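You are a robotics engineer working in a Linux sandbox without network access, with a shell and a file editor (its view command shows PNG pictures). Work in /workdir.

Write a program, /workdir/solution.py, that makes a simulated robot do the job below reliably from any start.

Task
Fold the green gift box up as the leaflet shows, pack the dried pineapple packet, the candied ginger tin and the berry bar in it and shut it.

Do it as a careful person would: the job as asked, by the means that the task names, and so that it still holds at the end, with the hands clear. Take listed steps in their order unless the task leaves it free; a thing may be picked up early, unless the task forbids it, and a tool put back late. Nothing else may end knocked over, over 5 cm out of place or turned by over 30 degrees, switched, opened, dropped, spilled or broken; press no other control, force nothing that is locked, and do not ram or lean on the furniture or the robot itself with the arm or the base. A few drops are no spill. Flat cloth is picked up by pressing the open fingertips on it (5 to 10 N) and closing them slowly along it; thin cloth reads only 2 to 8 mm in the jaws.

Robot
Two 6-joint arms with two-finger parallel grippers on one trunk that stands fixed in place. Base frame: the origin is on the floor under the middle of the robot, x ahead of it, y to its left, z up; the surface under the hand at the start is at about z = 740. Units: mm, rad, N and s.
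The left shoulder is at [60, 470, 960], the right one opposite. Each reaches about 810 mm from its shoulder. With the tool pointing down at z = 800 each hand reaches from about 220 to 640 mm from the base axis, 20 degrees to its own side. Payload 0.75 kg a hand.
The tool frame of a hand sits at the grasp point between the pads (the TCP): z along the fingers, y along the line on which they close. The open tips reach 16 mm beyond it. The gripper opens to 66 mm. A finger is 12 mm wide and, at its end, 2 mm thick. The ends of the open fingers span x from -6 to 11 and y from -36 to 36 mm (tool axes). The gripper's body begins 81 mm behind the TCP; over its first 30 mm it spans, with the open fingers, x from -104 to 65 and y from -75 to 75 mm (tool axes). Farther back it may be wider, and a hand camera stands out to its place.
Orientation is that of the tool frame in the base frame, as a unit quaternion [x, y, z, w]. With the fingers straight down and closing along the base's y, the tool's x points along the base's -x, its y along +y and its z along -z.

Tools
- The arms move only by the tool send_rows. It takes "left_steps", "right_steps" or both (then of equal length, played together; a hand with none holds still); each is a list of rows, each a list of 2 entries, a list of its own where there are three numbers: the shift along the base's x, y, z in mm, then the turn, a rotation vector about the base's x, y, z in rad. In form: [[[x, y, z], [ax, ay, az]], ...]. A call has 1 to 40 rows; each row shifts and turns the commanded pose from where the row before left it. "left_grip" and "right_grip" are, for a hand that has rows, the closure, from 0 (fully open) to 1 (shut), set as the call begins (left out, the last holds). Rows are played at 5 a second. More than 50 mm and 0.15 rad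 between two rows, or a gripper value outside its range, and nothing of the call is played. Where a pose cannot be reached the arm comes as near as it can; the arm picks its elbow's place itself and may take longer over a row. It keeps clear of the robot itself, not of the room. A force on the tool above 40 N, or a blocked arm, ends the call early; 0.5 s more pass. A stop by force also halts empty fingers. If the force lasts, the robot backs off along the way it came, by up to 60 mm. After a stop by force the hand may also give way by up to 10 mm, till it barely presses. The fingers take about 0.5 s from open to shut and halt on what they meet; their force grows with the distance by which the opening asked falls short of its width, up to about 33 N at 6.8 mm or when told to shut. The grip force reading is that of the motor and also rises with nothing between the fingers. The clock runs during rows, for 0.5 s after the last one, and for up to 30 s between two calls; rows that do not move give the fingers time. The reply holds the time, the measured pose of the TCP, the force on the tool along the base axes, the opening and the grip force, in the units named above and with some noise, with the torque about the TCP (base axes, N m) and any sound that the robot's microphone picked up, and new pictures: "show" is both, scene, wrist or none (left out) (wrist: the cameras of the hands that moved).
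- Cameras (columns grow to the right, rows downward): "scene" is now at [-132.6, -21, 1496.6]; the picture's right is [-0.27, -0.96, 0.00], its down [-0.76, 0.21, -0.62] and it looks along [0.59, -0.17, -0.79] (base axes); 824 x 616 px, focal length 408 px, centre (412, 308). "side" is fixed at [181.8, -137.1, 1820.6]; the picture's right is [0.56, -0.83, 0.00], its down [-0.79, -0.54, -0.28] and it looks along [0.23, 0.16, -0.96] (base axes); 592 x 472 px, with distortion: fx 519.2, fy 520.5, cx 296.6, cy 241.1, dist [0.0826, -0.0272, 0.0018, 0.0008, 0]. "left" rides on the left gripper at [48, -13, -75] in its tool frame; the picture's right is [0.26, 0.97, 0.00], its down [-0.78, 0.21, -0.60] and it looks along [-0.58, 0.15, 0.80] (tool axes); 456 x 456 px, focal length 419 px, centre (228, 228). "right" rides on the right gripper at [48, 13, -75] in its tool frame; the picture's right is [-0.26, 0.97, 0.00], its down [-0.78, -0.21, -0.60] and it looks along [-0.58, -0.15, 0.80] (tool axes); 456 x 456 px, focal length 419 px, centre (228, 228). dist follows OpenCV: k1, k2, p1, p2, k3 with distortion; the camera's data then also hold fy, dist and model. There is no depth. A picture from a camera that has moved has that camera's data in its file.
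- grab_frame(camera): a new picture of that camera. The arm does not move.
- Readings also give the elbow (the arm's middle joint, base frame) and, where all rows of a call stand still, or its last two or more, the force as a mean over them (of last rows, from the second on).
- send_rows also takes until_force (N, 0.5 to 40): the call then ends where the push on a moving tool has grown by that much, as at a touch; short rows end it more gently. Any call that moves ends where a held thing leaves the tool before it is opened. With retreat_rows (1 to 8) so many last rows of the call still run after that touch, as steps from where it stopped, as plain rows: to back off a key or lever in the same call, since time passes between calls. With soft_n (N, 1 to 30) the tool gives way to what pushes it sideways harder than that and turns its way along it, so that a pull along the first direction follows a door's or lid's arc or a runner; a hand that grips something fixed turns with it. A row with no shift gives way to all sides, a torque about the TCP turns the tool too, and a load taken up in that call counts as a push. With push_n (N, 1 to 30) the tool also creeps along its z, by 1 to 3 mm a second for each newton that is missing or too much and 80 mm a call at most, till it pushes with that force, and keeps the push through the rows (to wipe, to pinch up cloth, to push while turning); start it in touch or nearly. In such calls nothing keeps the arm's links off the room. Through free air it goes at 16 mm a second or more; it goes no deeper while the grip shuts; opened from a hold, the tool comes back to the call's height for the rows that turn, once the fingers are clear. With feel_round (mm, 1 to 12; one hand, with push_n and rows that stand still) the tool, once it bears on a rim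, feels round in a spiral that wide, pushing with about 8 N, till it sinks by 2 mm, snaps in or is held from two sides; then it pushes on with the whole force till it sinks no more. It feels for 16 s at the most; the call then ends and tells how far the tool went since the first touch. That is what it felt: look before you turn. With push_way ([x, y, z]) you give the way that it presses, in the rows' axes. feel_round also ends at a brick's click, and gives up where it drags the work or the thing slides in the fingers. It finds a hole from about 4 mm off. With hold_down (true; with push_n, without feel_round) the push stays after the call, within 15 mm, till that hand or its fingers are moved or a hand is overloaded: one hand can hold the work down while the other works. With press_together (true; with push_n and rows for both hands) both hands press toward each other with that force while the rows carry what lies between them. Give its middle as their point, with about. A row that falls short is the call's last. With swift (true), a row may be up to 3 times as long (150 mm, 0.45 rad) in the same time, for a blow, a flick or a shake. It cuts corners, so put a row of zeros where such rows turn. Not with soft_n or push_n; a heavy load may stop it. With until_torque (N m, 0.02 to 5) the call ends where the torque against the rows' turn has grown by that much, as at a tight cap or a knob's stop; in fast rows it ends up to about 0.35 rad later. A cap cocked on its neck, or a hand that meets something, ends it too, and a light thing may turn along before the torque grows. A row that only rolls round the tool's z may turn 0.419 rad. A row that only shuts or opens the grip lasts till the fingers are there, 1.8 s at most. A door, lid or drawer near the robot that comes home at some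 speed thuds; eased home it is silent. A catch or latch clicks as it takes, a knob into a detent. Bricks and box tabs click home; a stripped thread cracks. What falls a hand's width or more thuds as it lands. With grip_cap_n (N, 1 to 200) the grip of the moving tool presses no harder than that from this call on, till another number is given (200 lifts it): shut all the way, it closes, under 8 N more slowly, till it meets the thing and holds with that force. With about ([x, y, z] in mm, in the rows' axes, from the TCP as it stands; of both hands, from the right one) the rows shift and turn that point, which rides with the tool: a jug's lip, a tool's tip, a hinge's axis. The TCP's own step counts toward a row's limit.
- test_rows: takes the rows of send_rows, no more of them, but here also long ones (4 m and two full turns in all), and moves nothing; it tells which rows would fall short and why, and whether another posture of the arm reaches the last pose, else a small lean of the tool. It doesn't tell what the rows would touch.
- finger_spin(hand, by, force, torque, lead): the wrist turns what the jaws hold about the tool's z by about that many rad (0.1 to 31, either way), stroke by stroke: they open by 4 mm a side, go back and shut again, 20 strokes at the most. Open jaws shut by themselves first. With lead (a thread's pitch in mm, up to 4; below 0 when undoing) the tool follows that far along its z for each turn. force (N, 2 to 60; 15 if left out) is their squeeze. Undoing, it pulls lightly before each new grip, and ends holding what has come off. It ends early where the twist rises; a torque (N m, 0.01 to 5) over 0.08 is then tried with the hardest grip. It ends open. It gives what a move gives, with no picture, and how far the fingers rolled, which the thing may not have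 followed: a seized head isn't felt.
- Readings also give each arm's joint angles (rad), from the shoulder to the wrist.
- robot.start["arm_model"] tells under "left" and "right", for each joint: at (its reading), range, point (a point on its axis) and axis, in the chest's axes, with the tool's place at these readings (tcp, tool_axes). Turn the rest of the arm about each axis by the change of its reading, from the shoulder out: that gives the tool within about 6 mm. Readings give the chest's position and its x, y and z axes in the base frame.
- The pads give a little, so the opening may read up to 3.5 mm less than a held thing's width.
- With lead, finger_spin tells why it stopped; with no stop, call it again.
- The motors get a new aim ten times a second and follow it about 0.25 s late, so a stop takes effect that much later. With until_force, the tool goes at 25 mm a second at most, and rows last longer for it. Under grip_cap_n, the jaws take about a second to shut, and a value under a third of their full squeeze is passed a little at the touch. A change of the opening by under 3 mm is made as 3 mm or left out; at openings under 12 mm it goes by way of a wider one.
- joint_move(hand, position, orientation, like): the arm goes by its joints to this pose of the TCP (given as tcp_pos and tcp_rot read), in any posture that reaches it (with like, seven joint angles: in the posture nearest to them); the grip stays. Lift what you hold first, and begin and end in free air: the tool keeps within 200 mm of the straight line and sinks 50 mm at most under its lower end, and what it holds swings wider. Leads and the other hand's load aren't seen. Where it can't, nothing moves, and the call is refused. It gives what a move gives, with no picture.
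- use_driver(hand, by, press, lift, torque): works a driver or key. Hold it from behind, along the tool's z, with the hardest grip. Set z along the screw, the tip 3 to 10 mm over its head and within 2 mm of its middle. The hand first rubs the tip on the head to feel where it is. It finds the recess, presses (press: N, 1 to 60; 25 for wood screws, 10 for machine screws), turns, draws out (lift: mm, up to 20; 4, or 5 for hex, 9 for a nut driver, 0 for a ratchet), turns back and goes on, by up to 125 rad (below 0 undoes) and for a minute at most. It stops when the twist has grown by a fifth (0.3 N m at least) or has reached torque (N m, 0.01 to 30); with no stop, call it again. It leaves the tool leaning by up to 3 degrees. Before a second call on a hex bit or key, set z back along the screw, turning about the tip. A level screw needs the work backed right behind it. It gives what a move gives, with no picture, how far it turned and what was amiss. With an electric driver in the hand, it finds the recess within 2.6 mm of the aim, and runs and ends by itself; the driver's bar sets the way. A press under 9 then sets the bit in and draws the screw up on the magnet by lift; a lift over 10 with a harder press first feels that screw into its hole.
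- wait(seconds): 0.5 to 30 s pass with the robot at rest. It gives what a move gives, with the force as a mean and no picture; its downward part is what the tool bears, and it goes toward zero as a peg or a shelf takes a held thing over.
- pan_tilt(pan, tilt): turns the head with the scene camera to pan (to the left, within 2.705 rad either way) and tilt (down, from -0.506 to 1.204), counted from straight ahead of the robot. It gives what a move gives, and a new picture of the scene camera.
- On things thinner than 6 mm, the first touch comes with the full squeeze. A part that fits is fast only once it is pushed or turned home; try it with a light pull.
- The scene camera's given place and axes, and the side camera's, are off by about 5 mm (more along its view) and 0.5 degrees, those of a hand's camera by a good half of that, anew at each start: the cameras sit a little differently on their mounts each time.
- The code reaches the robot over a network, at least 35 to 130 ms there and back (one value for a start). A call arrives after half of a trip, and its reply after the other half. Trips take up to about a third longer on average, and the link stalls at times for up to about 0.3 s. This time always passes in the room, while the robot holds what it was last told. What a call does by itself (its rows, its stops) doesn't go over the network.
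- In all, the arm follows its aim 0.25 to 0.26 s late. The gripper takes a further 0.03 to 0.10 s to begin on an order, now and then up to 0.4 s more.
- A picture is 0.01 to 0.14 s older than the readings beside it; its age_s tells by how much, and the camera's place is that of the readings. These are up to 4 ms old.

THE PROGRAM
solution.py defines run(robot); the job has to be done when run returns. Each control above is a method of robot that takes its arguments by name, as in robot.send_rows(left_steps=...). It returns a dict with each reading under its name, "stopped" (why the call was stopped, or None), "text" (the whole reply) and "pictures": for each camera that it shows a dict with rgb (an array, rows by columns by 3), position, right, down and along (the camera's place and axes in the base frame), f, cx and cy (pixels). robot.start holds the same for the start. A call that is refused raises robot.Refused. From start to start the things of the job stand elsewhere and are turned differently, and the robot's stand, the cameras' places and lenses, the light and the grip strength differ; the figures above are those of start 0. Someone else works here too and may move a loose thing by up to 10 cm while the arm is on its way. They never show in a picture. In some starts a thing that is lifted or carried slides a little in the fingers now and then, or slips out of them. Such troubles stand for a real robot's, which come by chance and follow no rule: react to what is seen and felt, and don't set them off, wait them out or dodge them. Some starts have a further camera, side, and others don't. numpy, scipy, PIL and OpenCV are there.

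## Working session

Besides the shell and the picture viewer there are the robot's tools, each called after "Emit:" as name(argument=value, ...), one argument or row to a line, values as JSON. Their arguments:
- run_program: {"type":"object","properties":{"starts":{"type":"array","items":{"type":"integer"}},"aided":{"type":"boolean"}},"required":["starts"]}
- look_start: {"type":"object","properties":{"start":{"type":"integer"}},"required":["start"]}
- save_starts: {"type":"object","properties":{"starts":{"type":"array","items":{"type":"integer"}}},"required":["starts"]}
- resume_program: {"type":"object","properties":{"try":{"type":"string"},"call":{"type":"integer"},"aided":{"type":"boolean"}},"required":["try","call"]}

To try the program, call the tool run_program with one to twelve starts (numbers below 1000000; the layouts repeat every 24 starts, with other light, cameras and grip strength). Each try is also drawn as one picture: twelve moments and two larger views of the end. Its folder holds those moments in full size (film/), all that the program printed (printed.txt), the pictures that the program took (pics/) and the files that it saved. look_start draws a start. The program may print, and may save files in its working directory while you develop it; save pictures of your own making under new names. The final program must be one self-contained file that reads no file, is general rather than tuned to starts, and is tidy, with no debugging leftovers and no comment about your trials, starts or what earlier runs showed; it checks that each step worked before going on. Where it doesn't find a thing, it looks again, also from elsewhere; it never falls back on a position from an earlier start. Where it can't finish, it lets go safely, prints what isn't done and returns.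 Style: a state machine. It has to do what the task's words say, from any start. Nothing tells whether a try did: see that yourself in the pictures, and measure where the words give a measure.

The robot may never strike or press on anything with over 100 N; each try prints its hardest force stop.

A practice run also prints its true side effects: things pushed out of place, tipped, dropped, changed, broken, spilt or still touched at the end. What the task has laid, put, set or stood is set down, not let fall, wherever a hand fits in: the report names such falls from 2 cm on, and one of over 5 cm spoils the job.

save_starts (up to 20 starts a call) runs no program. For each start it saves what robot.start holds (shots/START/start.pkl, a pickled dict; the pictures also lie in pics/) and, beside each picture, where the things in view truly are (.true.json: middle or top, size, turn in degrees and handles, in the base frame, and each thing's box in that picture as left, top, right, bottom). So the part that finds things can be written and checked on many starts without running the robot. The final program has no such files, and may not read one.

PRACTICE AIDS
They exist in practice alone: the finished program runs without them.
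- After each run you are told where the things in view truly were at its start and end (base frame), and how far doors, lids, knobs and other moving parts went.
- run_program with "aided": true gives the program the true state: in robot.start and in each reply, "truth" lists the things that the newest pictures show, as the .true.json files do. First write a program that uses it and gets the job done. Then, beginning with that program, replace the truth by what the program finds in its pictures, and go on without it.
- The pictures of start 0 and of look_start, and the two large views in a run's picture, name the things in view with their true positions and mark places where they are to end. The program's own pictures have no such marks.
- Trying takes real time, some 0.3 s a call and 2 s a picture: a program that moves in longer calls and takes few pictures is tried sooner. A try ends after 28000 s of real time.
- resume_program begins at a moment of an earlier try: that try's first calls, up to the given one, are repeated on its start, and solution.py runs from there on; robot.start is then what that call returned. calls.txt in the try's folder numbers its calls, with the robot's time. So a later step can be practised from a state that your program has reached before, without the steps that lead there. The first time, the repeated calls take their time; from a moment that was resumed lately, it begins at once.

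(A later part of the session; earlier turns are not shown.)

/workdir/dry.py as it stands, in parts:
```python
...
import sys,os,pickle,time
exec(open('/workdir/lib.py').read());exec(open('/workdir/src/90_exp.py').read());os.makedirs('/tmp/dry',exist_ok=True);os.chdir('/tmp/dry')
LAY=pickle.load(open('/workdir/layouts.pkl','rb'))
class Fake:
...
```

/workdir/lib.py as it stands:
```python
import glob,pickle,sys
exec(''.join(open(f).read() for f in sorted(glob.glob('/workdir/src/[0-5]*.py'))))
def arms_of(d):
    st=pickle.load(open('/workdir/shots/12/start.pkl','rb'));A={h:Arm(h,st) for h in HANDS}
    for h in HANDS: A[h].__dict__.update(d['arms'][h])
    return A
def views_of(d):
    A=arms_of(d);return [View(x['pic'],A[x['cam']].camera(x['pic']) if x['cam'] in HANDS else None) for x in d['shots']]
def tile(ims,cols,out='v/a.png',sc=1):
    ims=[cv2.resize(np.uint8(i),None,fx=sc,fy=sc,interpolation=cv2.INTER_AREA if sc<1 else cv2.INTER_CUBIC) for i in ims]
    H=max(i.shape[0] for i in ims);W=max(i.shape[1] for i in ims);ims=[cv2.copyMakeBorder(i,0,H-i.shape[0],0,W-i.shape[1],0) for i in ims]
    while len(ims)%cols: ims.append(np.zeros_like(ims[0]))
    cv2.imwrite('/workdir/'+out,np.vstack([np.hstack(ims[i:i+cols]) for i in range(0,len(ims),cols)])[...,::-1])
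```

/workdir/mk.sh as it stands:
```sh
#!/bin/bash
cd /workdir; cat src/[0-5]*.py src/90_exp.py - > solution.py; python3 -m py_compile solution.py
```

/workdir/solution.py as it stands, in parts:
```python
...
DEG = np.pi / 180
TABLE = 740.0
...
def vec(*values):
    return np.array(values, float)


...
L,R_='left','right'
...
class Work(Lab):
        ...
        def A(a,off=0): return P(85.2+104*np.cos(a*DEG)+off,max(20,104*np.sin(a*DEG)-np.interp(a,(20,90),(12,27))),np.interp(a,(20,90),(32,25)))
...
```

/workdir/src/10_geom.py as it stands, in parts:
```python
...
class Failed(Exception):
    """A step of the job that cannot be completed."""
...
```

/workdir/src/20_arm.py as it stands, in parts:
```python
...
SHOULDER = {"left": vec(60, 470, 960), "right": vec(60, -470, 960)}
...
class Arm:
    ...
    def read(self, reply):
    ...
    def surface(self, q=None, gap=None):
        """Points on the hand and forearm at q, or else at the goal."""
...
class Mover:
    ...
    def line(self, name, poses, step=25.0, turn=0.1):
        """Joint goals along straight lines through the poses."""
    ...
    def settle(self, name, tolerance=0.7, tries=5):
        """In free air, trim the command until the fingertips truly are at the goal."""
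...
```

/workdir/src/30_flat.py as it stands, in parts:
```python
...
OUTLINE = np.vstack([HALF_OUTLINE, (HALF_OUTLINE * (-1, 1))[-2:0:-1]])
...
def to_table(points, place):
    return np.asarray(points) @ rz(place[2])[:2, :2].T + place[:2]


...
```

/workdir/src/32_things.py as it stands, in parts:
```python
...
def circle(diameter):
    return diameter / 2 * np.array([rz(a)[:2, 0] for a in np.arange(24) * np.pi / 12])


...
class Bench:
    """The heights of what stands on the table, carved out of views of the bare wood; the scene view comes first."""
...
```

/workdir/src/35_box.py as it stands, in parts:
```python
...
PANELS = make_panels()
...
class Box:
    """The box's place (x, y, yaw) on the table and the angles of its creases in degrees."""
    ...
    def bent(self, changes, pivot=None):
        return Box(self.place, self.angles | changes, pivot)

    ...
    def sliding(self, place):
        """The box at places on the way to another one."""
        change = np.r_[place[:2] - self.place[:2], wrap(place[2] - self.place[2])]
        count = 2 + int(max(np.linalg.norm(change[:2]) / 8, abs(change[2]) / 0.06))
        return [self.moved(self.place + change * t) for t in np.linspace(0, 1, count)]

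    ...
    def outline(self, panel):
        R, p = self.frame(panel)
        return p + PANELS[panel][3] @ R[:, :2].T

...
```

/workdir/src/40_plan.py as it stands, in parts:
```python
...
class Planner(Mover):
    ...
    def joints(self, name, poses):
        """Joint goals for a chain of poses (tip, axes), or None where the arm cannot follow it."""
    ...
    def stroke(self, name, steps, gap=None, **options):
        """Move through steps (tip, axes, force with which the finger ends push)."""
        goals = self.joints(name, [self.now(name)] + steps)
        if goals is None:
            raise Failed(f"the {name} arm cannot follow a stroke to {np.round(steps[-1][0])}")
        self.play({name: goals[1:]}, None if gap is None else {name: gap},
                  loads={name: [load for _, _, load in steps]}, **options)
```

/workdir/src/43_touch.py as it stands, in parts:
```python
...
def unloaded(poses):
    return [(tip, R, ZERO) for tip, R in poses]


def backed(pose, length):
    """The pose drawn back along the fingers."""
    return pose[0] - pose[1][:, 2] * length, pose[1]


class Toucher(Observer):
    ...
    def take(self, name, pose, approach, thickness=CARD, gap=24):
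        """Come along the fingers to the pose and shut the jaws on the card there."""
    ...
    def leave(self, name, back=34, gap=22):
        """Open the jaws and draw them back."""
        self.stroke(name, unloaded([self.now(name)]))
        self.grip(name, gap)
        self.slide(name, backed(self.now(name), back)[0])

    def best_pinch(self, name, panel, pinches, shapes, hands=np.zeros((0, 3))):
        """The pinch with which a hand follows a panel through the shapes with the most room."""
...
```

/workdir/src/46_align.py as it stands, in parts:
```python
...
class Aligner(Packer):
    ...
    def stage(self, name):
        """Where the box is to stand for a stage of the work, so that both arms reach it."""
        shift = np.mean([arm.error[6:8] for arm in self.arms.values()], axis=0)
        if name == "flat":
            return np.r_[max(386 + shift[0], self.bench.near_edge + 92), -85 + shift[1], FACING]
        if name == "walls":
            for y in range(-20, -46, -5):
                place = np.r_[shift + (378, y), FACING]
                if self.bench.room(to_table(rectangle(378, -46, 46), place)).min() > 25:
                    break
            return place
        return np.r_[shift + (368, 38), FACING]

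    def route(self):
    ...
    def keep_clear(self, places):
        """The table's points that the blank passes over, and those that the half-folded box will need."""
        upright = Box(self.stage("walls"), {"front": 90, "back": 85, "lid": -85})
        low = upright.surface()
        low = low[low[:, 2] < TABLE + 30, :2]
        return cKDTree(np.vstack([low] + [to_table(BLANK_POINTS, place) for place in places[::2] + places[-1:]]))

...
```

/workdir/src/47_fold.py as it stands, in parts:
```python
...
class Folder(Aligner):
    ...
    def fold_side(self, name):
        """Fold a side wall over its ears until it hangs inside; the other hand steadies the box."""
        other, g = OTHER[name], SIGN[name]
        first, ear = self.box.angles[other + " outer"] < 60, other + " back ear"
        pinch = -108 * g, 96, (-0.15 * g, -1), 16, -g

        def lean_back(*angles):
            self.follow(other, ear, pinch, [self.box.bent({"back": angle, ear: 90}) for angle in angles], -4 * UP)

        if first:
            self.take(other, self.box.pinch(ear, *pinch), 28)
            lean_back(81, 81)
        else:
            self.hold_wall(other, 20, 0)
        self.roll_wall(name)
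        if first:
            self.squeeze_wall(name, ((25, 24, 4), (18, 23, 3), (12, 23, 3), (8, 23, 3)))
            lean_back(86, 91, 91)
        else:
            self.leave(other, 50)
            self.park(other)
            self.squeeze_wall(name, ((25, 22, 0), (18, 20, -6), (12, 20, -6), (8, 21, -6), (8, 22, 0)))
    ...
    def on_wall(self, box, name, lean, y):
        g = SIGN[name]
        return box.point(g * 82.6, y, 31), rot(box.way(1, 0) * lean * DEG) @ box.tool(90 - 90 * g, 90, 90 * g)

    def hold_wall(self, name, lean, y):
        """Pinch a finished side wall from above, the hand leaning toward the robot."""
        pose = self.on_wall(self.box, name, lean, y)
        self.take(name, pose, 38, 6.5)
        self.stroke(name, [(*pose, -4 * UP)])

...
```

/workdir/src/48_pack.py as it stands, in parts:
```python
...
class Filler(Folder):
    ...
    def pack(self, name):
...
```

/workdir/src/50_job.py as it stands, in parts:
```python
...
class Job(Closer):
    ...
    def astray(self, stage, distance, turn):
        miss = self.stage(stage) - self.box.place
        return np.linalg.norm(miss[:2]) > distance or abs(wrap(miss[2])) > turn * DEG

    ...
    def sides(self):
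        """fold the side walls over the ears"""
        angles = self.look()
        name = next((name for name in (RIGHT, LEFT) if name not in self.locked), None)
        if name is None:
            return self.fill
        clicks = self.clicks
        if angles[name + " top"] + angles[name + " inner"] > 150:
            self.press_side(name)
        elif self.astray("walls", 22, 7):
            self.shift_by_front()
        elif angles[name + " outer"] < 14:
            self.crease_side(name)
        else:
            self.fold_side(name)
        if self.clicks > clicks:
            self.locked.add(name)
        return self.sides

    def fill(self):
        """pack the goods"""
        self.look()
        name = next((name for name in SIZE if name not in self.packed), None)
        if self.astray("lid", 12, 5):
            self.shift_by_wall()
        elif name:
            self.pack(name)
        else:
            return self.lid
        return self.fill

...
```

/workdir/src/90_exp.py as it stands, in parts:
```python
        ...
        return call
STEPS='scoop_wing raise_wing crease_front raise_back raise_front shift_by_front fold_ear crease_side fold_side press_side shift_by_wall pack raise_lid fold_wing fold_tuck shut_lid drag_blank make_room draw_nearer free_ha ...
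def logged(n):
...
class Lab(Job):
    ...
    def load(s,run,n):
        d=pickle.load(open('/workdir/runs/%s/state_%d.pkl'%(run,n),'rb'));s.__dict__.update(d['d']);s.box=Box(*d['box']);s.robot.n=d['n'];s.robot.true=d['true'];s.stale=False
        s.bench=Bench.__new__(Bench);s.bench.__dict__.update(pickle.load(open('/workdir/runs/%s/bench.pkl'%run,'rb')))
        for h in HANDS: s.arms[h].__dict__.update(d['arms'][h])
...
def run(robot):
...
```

```bash
cd /workdir && cat >> dry.py <<'E'
    if '-m' in sys.argv: pickle.dump(dict(box=(s.box.place,s.box.angles),goods=s.goods,packed=s.packed,q={h:a.goal for h,a in s.arms.items()}),open('end%d.pkl'%k,'wb'))
E
cat > drymap.py <<'E'
exec(open('/workdir/lib.py').read())
LAY=pickle.load(open('/workdir/layouts.pkl','rb'))
def mp(k):
    d=pickle.load(open('/tmp/dry/end%d.pkl'%k,'rb'));b=Bench.__new__(Bench);b.__dict__.update(LAY[k][0]);im=np.full((340,470,3),255,np.uint8)
    P=lambda p:np.int32(np.column_stack([(480-p[:,1])*.6,(740-p[:,0])*.6]))
    for (u,v),z in zip(P(b.points),b.points[:,2]): cv2.circle(im,(u,v),2,[int(max(0,220-(z-740)*1.5))]*3,-1)
    cv2.polylines(im,[P(to_table(OUTLINE,LAY[k][1]))],True,(200,200,255))
    B=Box(*d['box'])
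    for n in PANELS: cv2.polylines(im,[P(B.outline(n))],True,(0,150,0))
    for n,c in ((PACKET,(220,180,0)),(TIN,(255,100,0)),(BAR,(200,0,100))):
        cv2.polylines(im,[P(to_table(SHAPE[n],LAY[k][2][n]))],True,c)
        if n in d['goods']: cv2.fillPoly(im,[P(to_table(SHAPE[n],d['goods'][n]))],c)
    cv2.circle(im,P(SHOULDER[LEFT][None])[0],int(585*.6),(0,0,255));cv2.line(im,P(vec(b.near_edge,500)[None])[0],P(vec(b.near_edge,-500)[None])[0],(0,0,0))
    cv2.putText(im,str(k),(5,20),0,.7,(255,0,0),2);return im
tile([mp(int(k)) for k in sys.argv[1:]],3)
E
(OMP_NUM_THREADS=1 python3 dry.py -m 0 4 6 8 10 > /tmp/d1.txt 2>&1 &  OMP_NUM_THREADS=1 python3 dry.py -m 15 18 22 23 > /tmp/d2.txt 2>&1; wait); python3 drymap.py 0 4 6 8 10 15 18 22 23
```

```text
(no output)
```

View /workdir/v/a.png

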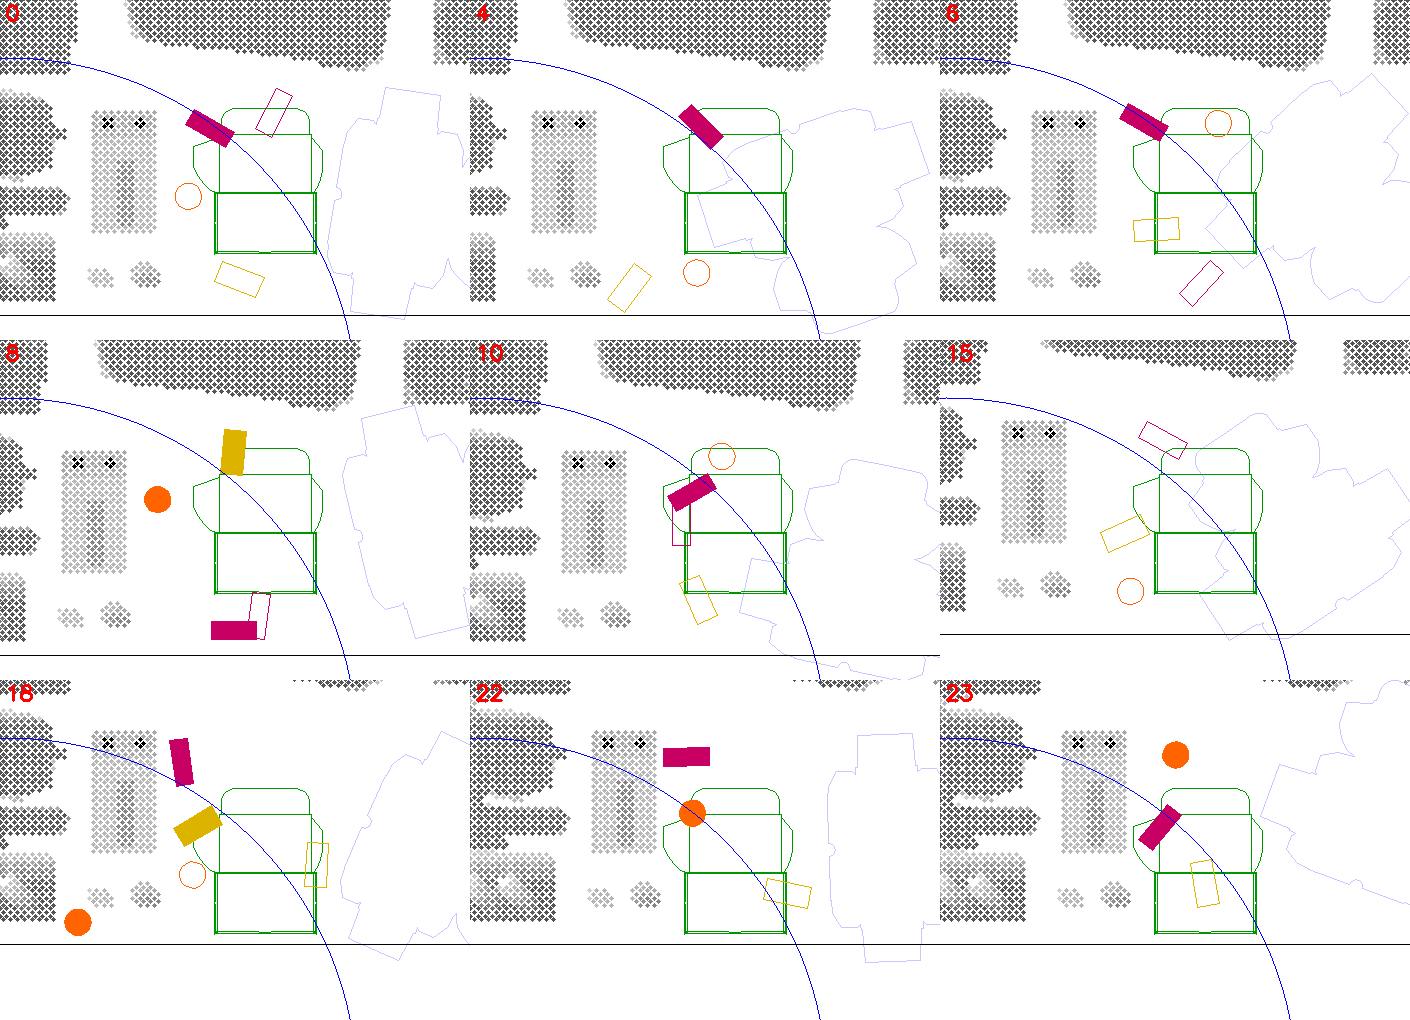

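```bash
cd /workdir && cat > ed.py <<'E'
def sub(f,a,b,n=1):
    import glob
    f=glob.glob('/workdir/src/'+f+'*')[0] if '/' not in f else f
    s=open(f).read(); assert a in s,(f,a); open(f,'w').write(s.replace(a,b,n))
def redef(f,name,text):
    """replace a method or function by name"""
    import glob,re
    f=glob.glob('/workdir/src/'+f+'*')[0];L=open(f).read().split('\n')
    i=next(k for k,l in enumerate(L) if re.match(r'\s*def %s\('%name,l));ind=len(L[i])-len(L[i].lstrip())
    j=next((k for k in range(i+1,len(L)) if L[k].strip() and len(L[k])-len(L[k].lstrip())<=ind),len(L))
    while not L[j-1].strip(): j-=1
    new=text.strip('\n').split('\n') if text.strip() else []
    if not new and j<len(L) and not L[j].strip(): j+=1
    open(f,'w').write('\n'.join(L[:i]+new+L[j:]))
E
python3 - <<'E'
exec(open('/workdir/ed.py').read())
sub('46','''        return np.r_[shift + (368, 38), FACING]
''','''        return np.r_[shift + (392, 10), -150 * DEG] if name == "fill" else np.r_[shift + (368, 38), FACING]
''')
sub('46','''        low = upright.surface()
        low = low[low[:, 2] < TABLE + 30, :2]
        return cKDTree(np.vstack([low] + [''','''        low = upright.surface()
        low = [low[low[:, 2] < TABLE + 30, :2], Box(self.stage("fill")).surface(["floor"])[:, :2]]
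        return cKDTree(np.vstack(low + [''')
redef('47','shift_by_wall','''
    def shift_by_wall(self, stage):
        """Slide the finished tray by a side wall to the place for a stage."""
        shapes = self.box.sliding(self.stage(stage))
        for part in (shapes, shapes[:1 + len(shapes) // 2], shapes[:4]):
            for name, lean in itertools.product((RIGHT, LEFT), (15, 0, 30, -15)):
                poses = [self.on_wall(shape, name, lean, -5) for shape in part]
                if self.joints(name, [backed(poses[0], 38)] + poses + [backed(poses[-1], 45)]):
                    self.hold_wall(name, lean, -5)
                    self.stroke(name, unloaded(poses))
                    self.box = part[-1]
                    self.settle(name)
                    return self.leave(name, 45)
        raise Failed("the box is out of reach")
''')
sub('47','''        pinch = -108 * g, 96, (-0.15 * g, -1), 16, -g

''','''
''')
sub('47','''        if first:
            self.take(other, self.box.pinch(ear, *pinch), 28)
''','''        if first:
            pinch = self.best_pinch(other, ear, [(-108 * g, 96, (slant * g, -1), 16, -g) for slant in (-0.15, 0, 0.12)],
                                    [self.box.bent({"back": angle}) for angle in (81, 91)])
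            self.take(other, self.box.pinch(ear, *pinch), 28)
''')
sub('50','''        if self.astray("lid", 12, 5):
            self.shift_by_wall()
        elif name:
            self.pack(name)
        else:
            return self.lid
''','''        if name is None:
            return self.lid
        if self.astray("fill", 20, 8):
            self.shift_by_wall("fill")
        else:
            self.pack(name)
''')
sub('50','self.shift_by_wall()','self.shift_by_wall("lid")')
E
cat > dryall.sh <<'E'
#!/bin/bash
cd /workdir; A=(${@:-$(seq 0 23)}); n=${#A[@]}
OMP_NUM_THREADS=1 python3 dry.py -m ${A[@]:0:n/2} > /tmp/d1.txt 2>&1 &
OMP_NUM_THREADS=1 python3 dry.py -m ${A[@]:n/2} > /tmp/d2.txt 2>&1; wait; cat /tmp/d1.txt /tmp/d2.txt | cut -c1-220
E
chmod +x dryall.sh; ./dryall.sh
```

```text
0 calls 373 t 27 make make drag drag drag drag drag | NEAR 2
Trying again: the left hand finds no free way to [314. 266. 997.]
1 calls 367 t 24 make make drag drag draw draw | NEAR 0
2 calls 336 t 20 drag drag | NEAR 5
3 calls 336 t 22 drag draw | NEAR 0
4 calls 364 t 27 drag drag drag drag drag draw | NEAR 4
5 calls 341 t 23 drag drag draw | NEAR 4
6 calls 396 t 36 make make make drag drag drag drag drag drag drag | NEAR 2
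7 calls 331 t 20 drag | NEAR 4
8 calls 354 t 26 make drag drag drag | NEAR 4
9 calls 340 t 22 drag drag | NEAR 0
10 calls 363 t 28 make make make drag draw | NEAR 2
11 calls 349 t 23 make make drag | NEAR 0
12 calls 336 t 20 drag drag | NEAR 4
13 calls 345 t 23 make drag drag | NEAR 4
14 calls 359 t 23 make drag drag drag drag | NEAR 5
15 calls 354 t 30 make make drag draw | NEAR 0
16 calls 368 t 32 make make draw make drag drag drag | NEAR 0
17 calls 354 t 27 make make drag drag | NEAR 0
18 calls 363 t 31 make make drag drag drag | NEAR 0
19 calls 336 t 22 drag drag | NEAR 5
20 calls 336 t 21 drag draw | NEAR 0
21 calls 340 t 23 make drag | NEAR 4
22 calls 359 t 28 make drag drag drag draw | NEAR 0
23 calls 345 t 25 make drag drag | NEAR 0
```

```bash
cd /workdir && ./mk.sh <<'E'
def exp(s): s.run()
E
```

```text
(no output)
```

Emit:
run_program(
  starts=[12,0,7,22],
  aided=true,
)

```text
start 12: the program ran to its end; ended at 793 s after 290 calls; force stops 0; side effects: giftbox left side is still touched; picture: runs/073_start12/film.png
truly, at the start (base frame, mm): green gift box middle [368.0, 4.0, 741.0], turned -112.0 degrees; dried pineapple packet middle [271.0, 241.0, 753.0], turned 171.0 degrees; green gift box inside top [371.0, 3.0, 742.0], turned -112.0 degrees; candied ginger tin middle [461.0, 250.0, 753.0], turned 5.0 degrees; berry bar middle [565.0, 259.0, 750.0], turned 122.0 degrees; lamp post middle [531.0, 348.0, 835.0], turned -90.0 degrees; lamp post middle [531.0, 402.0, 835.0], turned -90.0 degrees; green gift box right outer wall middle [326.0, -99.0, 741.0], turned to -0.0 degrees (shut 90.0, open 0.0); kale marker middle [415.0, 375.0, 775.0], turned -90.0 degrees; basil marker middle [465.0, 375.0, 775.0], turned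 -90.0 degrees; green gift box right wall top middle [316.0, -124.0, 741.0], turned to -0.0 degrees (shut 90.0, open 0.0); green gift box back wall middle [438.0, -24.0, 741.0], turned to -0.0 degrees (shut 90.0, open 0.0); green gift box right back ear middle [398.0, -121.0, 741.0], turned to 0.0 degrees (shut 90.0, open 0.0); green gift box front wall middle [297.0, 32.0, 741.0], turned to 0.0 degrees (shut 90.0, open 0.0); green gift box right front ear middle [259.0, -66.0, 741.0], turned to -0.0 degrees (shut 90.0, open 0.0); chard marker middle [365.0, 375.0, 775.0], turned -90.0 degrees
truly, at the end (base frame, mm): green gift box middle [372.0, -55.0, 741.0], turned -95.0 degrees; dried pineapple packet middle [271.0, 241.0, 753.0], turned 171.0 degrees; green gift box inside top [376.0, -55.0, 742.0], turned -95.0 degrees; candied ginger tin middle [461.0, 250.0, 753.0], turned 5.0 degrees; berry bar middle [565.0, 259.0, 750.0], turned 122.0 degrees; green gift box left outer wall middle [381.0, 56.0, 741.0], turned to -0.0 degrees (shut 90.0, open 0.0); green gift box left wall top middle [383.0, 83.0, 741.0], turned to 0.4 degrees (shut 90.0, open 0.0); green gift box left back ear middle [438.0, 45.0, 763.0], turned to -4.8 degrees (shut 90.0, open 0.0); green gift box left inner wall middle [385.0, 109.0, 741.0], turned to 0.4 degrees (shut 90.0, open 0.0); green gift box right front ear middle [292.0, -154.0, 752.0], turned to 0.0 degrees (shut 90.0, open 0.0); green gift box front wall middle [299.0, -49.0, 752.0], turned to 27.2 degrees (shut 90.0, open 0.0); green gift box left front ear middle [309.0, 56.0, 752.0], turned to 1.2 degrees (shut 90.0, open 0.0); green gift box left lid wing middle [493.0, 31.0, 784.0], turned to 0.4 degrees (shut 90.0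, open 0.0); green gift box right outer wall middle [363.0, -166.0, 741.0], turned to -0.0 degrees (shut 90.0, open 0.0); green gift box back wall middle [428.0, -60.0, 765.0], turned to 76.5 degrees (shut 90.0, open 0.0); green gift box right wall top middle [360.0, -193.0, 741.0], turned to 0.4 degrees (shut 90.0, open 0.0)
truly, parts that move: green gift box right outer wall turns from 90 (shut) to 0 (open) degrees: -0 at the start, -0.1 to 0.4 on the way, -0 at the end; green gift box right wall top turns from 90 (shut) to 0 (open) degrees: -0 at the start, -0 to 0.9 on the way, 0.4 at the end; green gift box back wall turns from 90 (shut) to 0 (open) degrees: -0 at the start, -3.4 to 145.1 on the way, 76.5 at the end; green gift box right back ear turns from 90 (shut) to 0 (open) degrees: 0 at the start, -16.8 to 0.1 on the way, -4.8 at the end; green gift box front wall turns from 90 (shut) to 0 (open) degrees: 0 at the start, 0 to 56.9 on the way, 27.2 at the end; green gift box right front ear turns from 90 (shut) to 0 (open) degrees: -0 at the start, -0 to 0.1 on the way, 0 at the end; green gift box left front ear turns from 90 (shut) to 0 (open) degrees: -0 at the start, -0 to 2.8 on the way, 1.2 at the end; green gift box right inner wall turns from 90 (shut) to 0 (open) degrees: -0 at the start, -0.1 to -0 on the way, -0.1 at the end
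Trying again: a move fell short: out of reach
Trying again: a move fell short: out of reach
Trying again: a move fell short: out of reach

start 0: the program ran to its end; ended at 733 s after 267 calls; force stops 1, the hardest at 40 N; side effects: none; picture: runs/073_start0/film.png
truly, at the start (base frame, mm): green gift box middle [401.0, -179.0, 741.0], turned 171.0 degrees; dried pineapple packet middle [274.0, 81.0, 753.0], turned 158.0 degrees; green gift box inside top [400.0, -183.0, 742.0], turned 171.0 degrees; candied ginger tin middle [413.0, 166.0, 753.0], turned -12.0 degrees; berry bar middle [552.0, 23.0, 750.0], turned 62.0 degrees; green gift box back wall middle [388.0, -254.0, 741.0], turned to -0.0 degrees (shut 90.0, open 0.0); green gift box lid middle [376.0, -328.0, 741.0], turned to -0.0 degrees (shut 90.0, open 0.0); green gift box left back ear middle [493.0, -269.0, 741.0], turned to 0.0 degrees (shut 90.0, open 0.0); green gift box left lid wing middle [471.0, -345.0, 741.0], turned to 0.0 degrees (shut 90.0, open 0.0); green gift box tuck flap middle [365.0, -398.0, 741.0], turned to -0.0 degrees (shut 90.0, open 0.0); green gift box left outer wall middle [510.0, -197.0, 741.0], turned to -0.0 degrees (shut 90.0, open 0.0); green gift box right lid wing middle [282.0, -314.0, 741.0], turned to 0.0 degrees (shut 90.0, open 0.0); green gift box right back ear middle [285.0, -235.0, 741.0], turned to 0.0 degrees (shut 90.0, open 0.0); green gift box left wall top middle [537.0, -201.0, 741.0], turned to -0.0 degrees (shut 90.0, open 0.0); chard marker middle [365.0, 275.0, 775.0], turned -90.0 degrees; green gift box left inner wall middle [564.0, -206.0, 741.0], turned to -0.0 degrees (shut 90.0, open 0.0)
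truly, at the end (base frame, mm): green gift box middle [373.0, -73.0, 741.0], turned -96.0 degrees; dried pineapple packet middle [271.0, 83.0, 753.0], turned 154.0 degrees; green gift box inside top [376.0, -74.0, 742.0], turned -96.0 degrees; candied ginger tin middle [483.0, 174.0, 753.0], turned 81.0 degrees; berry bar middle [534.0, 128.0, 750.0], turned -30.0 degrees; chard marker middle [365.0, 275.0, 775.0], turned -90.0 degrees; kale marker middle [415.0, 275.0, 775.0], turned -90.0 degrees; level float middle [275.0, 315.0, 781.0], turned -90.0 degrees; filler cap middle [280.0, 240.0, 749.0], turned -90.0 degrees; green gift box right inner wall middle [356.0, -238.0, 741.0], turned to -0.0 degrees (shut 90.0, open 0.0); basil marker middle [465.0, 275.0, 775.0], turned -90.0 degrees; lamp post middle [531.0, 248.0, 835.0], turned -90.0 degrees; green gift box right wall top middle [358.0, -211.0, 741.0], turned to 0.4 degrees (shut 90.0, open 0.0); lamp post middle [531.0, 302.0, 835.0], turned -90.0 degrees; green gift box right front ear middle [290.0, -171.0, 751.0], turned to 0.8 degrees (shut 90.0, open 0.0); green gift box right outer wall middle [361.0, -184.0, 741.0], turned to 0.1 degrees (shut 90.0, open 0.0)
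truly, parts that move: green gift box back wall turns from 90 (shut) to 0 (open) degrees: -0 at the start, -3.5 to 44.6 on the way, 16.4 at the end; green gift box lid turns from 90 (shut) to 0 (open) degrees: -0 at the start, -36.3 to 42.3 on the way, 18.2 at the end; green gift box left back ear turns from 90 (shut) to 0 (open) degrees: 0 at the start, 0 to 0.8 on the way, 0.5 at the end; green gift box left lid wing turns from 90 (shut) to 0 (open) degrees: 0 at the start, 0 to 1 on the way, 0.8 at the end; green gift box tuck flap turns from 90 (shut) to 0 (open) degrees: -0 at the start, -0 to 1 on the way, 0.8 at the end; green gift box left outer wall turns from 90 (shut) to 0 (open) degrees: -0 at the start, -0.2 to 0.8 on the way, 0.8 at the end; green gift box right lid wing turns from 90 (shut) to 0 (open) degrees: 0 at the start, 0 to 127.7 on the way, 73.8 at the end; green gift box right back ear turns from 90 (shut) to 0 (open) degrees: 0 at the start, 0 to 0.8 on the way, 0.1 at the end
Trying again: the ginger tin is not where it was
Trying again: a move fell short: stopped in row 10 (right hand): the force on the tool passed its limit at 40 N (the readings are from after the stop); the commanded pose is now the measured one
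Trying again: the right arm cannot follow a stroke to [ 394. -153.  780.]

start 7: the program ran to its end; ended at 669 s after 253 calls; force stops 0; side effects: giftbox left side is still touched; picture: runs/073_start7/film.png
truly, at the start (base frame, mm): green gift box middle [427.0, -108.0, 741.0], turned -114.0 degrees; dried pineapple packet middle [396.0, 219.0, 753.0], turned -162.0 degrees; green gift box inside top [430.0, -109.0, 742.0], turned -114.0 degrees; candied ginger tin middle [598.0, 116.0, 753.0], turned -96.0 degrees; berry bar middle [522.0, 173.0, 750.0], turned -147.0 degrees; green gift box right front ear middle [316.0, -174.0, 741.0], turned to -0.0 degrees (shut 90.0, open 0.0); green gift box front wall middle [358.0, -77.0, 741.0], turned to 0.0 degrees (shut 90.0, open 0.0); green gift box right outer wall middle [382.0, -209.0, 741.0], turned to -0.0 degrees (shut 90.0, open 0.0); green gift box right wall top middle [371.0, -234.0, 741.0], turned to -0.0 degrees (shut 90.0, open 0.0); green gift box right inner wall middle [360.0, -258.0, 741.0], turned to -0.0 degrees (shut 90.0, open 0.0); green gift box right back ear middle [452.0, -234.0, 741.0], turned to 0.0 degrees (shut 90.0, open 0.0); green gift box back wall middle [496.0, -139.0, 741.0], turned to -0.0 degrees (shut 90.0, open 0.0); green gift box left front ear middle [401.0, 19.0, 741.0], turned to -0.0 degrees (shut 90.0, open 0.0); green gift box left outer wall middle [472.0, -6.0, 741.0], turned to -0.0 degrees (shut 90.0, open 0.0); green gift box left wall top middle [483.0, 19.0, 741.0], turned to -0.0 degrees (shut 90.0, open 0.0); green gift box right lid wing middle [527.0, -257.0, 741.0], turned to 0.0 degrees (shut 90.0, open 0.0)
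truly, at the end (base frame, mm): green gift box middle [374.0, -62.0, 741.0], turned -97.0 degrees; dried pineapple packet middle [396.0, 219.0, 753.0], turned -162.0 degrees; green gift box inside top [378.0, -63.0, 742.0], turned -97.0 degrees; candied ginger tin middle [598.0, 116.0, 753.0], turned -96.0 degrees; berry bar middle [522.0, 173.0, 750.0], turned -147.0 degrees; green gift box left outer wall middle [387.0, 48.0, 741.0], turned to -0.0 degrees (shut 90.0, open 0.0); green gift box left wall top middle [391.0, 75.0, 741.0], turned to 0.4 degrees (shut 90.0, open 0.0); green gift box left back ear middle [445.0, 35.0, 763.0], turned to -6.3 degrees (shut 90.0, open 0.0); green gift box left inner wall middle [394.0, 102.0, 741.0], turned to 0.6 degrees (shut 90.0, open 0.0); green gift box front wall middle [302.0, -54.0, 753.0], turned to 28.1 degrees (shut 90.0, open 0.0); green gift box right front ear middle [290.0, -158.0, 752.0], turned to 0.0 degrees (shut 90.0, open 0.0); green gift box left front ear middle [316.0, 51.0, 752.0], turned to 1.2 degrees (shut 90.0, open 0.0); green gift box left lid wing middle [498.0, 19.0, 784.0], turned to 0.4 degrees (shut 90.0, open 0.0); green gift box back wall middle [430.0, -69.0, 765.0], turned to 76.9 degrees (shut 90.0, open 0.0); green gift box right outer wall middle [361.0, -172.0, 741.0], turned to -0.0 degrees (shut 90.0, open 0.0); green gift box right wall top middle [358.0, -200.0, 741.0], turned to 0.2 degrees (shut 90.0, open 0.0)
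truly, parts that move: green gift box right front ear turns from 90 (shut) to 0 (open) degrees: -0 at the start, -0 to -0 on the way, 0 at the end; green gift box front wall turns from 90 (shut) to 0 (open) degrees: 0 at the start, 0 to 56.8 on the way, 28.1 at the end; green gift box right outer wall turns from 90 (shut) to 0 (open) degrees: -0 at the start, -0.1 to 1 on the way, -0 at the end; green gift box right wall top turns from 90 (shut) to 0 (open) degrees: -0 at the start, -0 to 0.7 on the way, 0.2 at the end; green gift box right inner wall turns from 90 (shut) to 0 (open) degrees: -0 at the start, -0.1 to -0 on the way, -0.1 at the end; green gift box right back ear turns from 90 (shut) to 0 (open) degrees: 0 at the start, -17.8 to 0.1 on the way, -6.3 at the end; green gift box back wall turns from 90 (shut) to 0 (open) degrees: -0 at the start, -3.3 to 145.4 on the way, 76.9 at the end; green gift box left front ear turns from 90 (shut) to 0 (open) degrees: -0 at the start, -0 to 1.4 on the way, 1.2 at the end
Trying again: a move fell short: out of reach
Trying again: a move fell short: out of reach
Trying again: a move fell short: out of reach

start 22: the program ran to its end; ended at 181 s after 41 calls; force stops 0; side effects: none; picture: runs/073_start22/film.png
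truly, at the start (base frame, mm): green gift box middle [460.0, -219.0, 741.0], turned -178.0 degrees; dried pineapple packet middle [384.0, -49.0, 753.0], turned -11.0 degrees; green gift box inside top [461.0, -223.0, 742.0], turned -178.0 degrees; candied ginger tin middle [518.0, 109.0, 753.0], turned -97.0 degrees; berry bar middle [612.0, 119.0, 750.0], turned -179.0 degrees; green gift box back wall middle [463.0, -295.0, 741.0], turned to -0.0 degrees (shut 90.0, open 0.0); filler cap middle [380.0, 190.0, 749.0], turned -90.0 degrees; green gift box lid middle [466.0, -369.0, 741.0], turned to -0.0 degrees (shut 90.0, open 0.0); green gift box right back ear middle [358.0, -297.0, 741.0], turned to 0.0 degrees (shut 90.0, open 0.0); green gift box right lid wing middle [370.0, -374.0, 741.0], turned to 0.0 degrees (shut 90.0, open 0.0); chard marker middle [465.0, 225.0, 775.0], turned -90.0 degrees; green gift box left back ear middle [568.0, -289.0, 741.0], turned to 0.0 degrees (shut 90.0, open 0.0); green gift box left lid wing middle [561.0, -368.0, 741.0], turned to 0.0 degrees (shut 90.0, open 0.0); green gift box tuck flap middle [468.0, -441.0, 741.0], turned to -0.0 degrees (shut 90.0, open 0.0); green gift box right outer wall middle [350.0, -222.0, 741.0], turned to -0.0 degrees (shut 90.0, open 0.0); level float middle [375.0, 265.0, 781.0], turned -90.0 degrees
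truly, at the end (base frame, mm): green gift box middle [460.0, -219.0, 741.0], turned -178.0 degrees; dried pineapple packet middle [384.0, -49.0, 753.0], turned -11.0 degrees; green gift box inside top [461.0, -223.0, 742.0], turned -178.0 degrees; candied ginger tin middle [518.0, 109.0, 753.0], turned -97.0 degrees; berry bar middle [612.0, 119.0, 750.0], turned -179.0 degrees; green gift box right front ear middle [353.0, -148.0, 741.0], turned to -0.0 degrees (shut 90.0, open 0.0); green gift box front wall middle [458.0, -143.0, 741.0], turned to 0.0 degrees (shut 90.0, open 0.0); green gift box right back ear middle [358.0, -297.0, 741.0], turned to 0.0 degrees (shut 90.0, open 0.0); green gift box right inner wall middle [296.0, -224.0, 741.0], turned to -0.0 degrees (shut 90.0, open 0.0); green gift box right wall top middle [322.0, -223.0, 741.0], turned to -0.0 degrees (shut 90.0, open 0.0); green gift box right outer wall middle [350.0, -222.0, 741.0], turned to -0.0 degrees (shut 90.0, open 0.0); green gift box right lid wing middle [370.0, -374.0, 741.0], turned to 0.0 degrees (shut 90.0, open 0.0); filler cap middle [380.0, 190.0, 749.0], turned -90.0 degrees; green gift box left front ear middle [563.0, -141.0, 741.0], turned to -0.0 degrees (shut 90.0, open 0.0); green gift box back wall middle [463.0, -295.0, 741.0], turned to -0.0 degrees (shut 90.0, open 0.0); green gift box lid middle [466.0, -369.0, 741.0], turned to -0.0 degrees (shut 90.0, open 0.0)
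truly, parts that move: green gift box back wall turns from 90 (shut) to 0 (open) degrees: -0 at the start, -0 to -0 on the way, -0 at the end; green gift box lid turns from 90 (shut) to 0 (open) degrees: -0 at the start, -0 to -0 on the way, -0 at the end; green gift box right back ear turns from 90 (shut) to 0 (open) degrees: 0 at the start, 0 to 0 on the way, 0 at the end; green gift box right lid wing turns from 90 (shut) to 0 (open) degrees: 0 at the start, 0 to 0 on the way, 0 at the end; green gift box left back ear turns from 90 (shut) to 0 (open) degrees: 0 at the start, 0 to 0 on the way, 0 at the end; green gift box left lid wing turns from 90 (shut) to 0 (open) degrees: 0 at the start, 0 to 0 on the way, 0 at the end; green gift box tuck flap turns from 90 (shut) to 0 (open) degrees: -0 at the start, -0 to -0 on the way, -0 at the end; green gift box right outer wall turns from 90 (shut) to 0 (open) degrees: -0 at the start, -0 to -0 on the way, -0 at the end
Trying again: there is no room to put the goods aside
Trying again: there is no room to put the goods aside
Trying again: there is no room to put the goods aside
```

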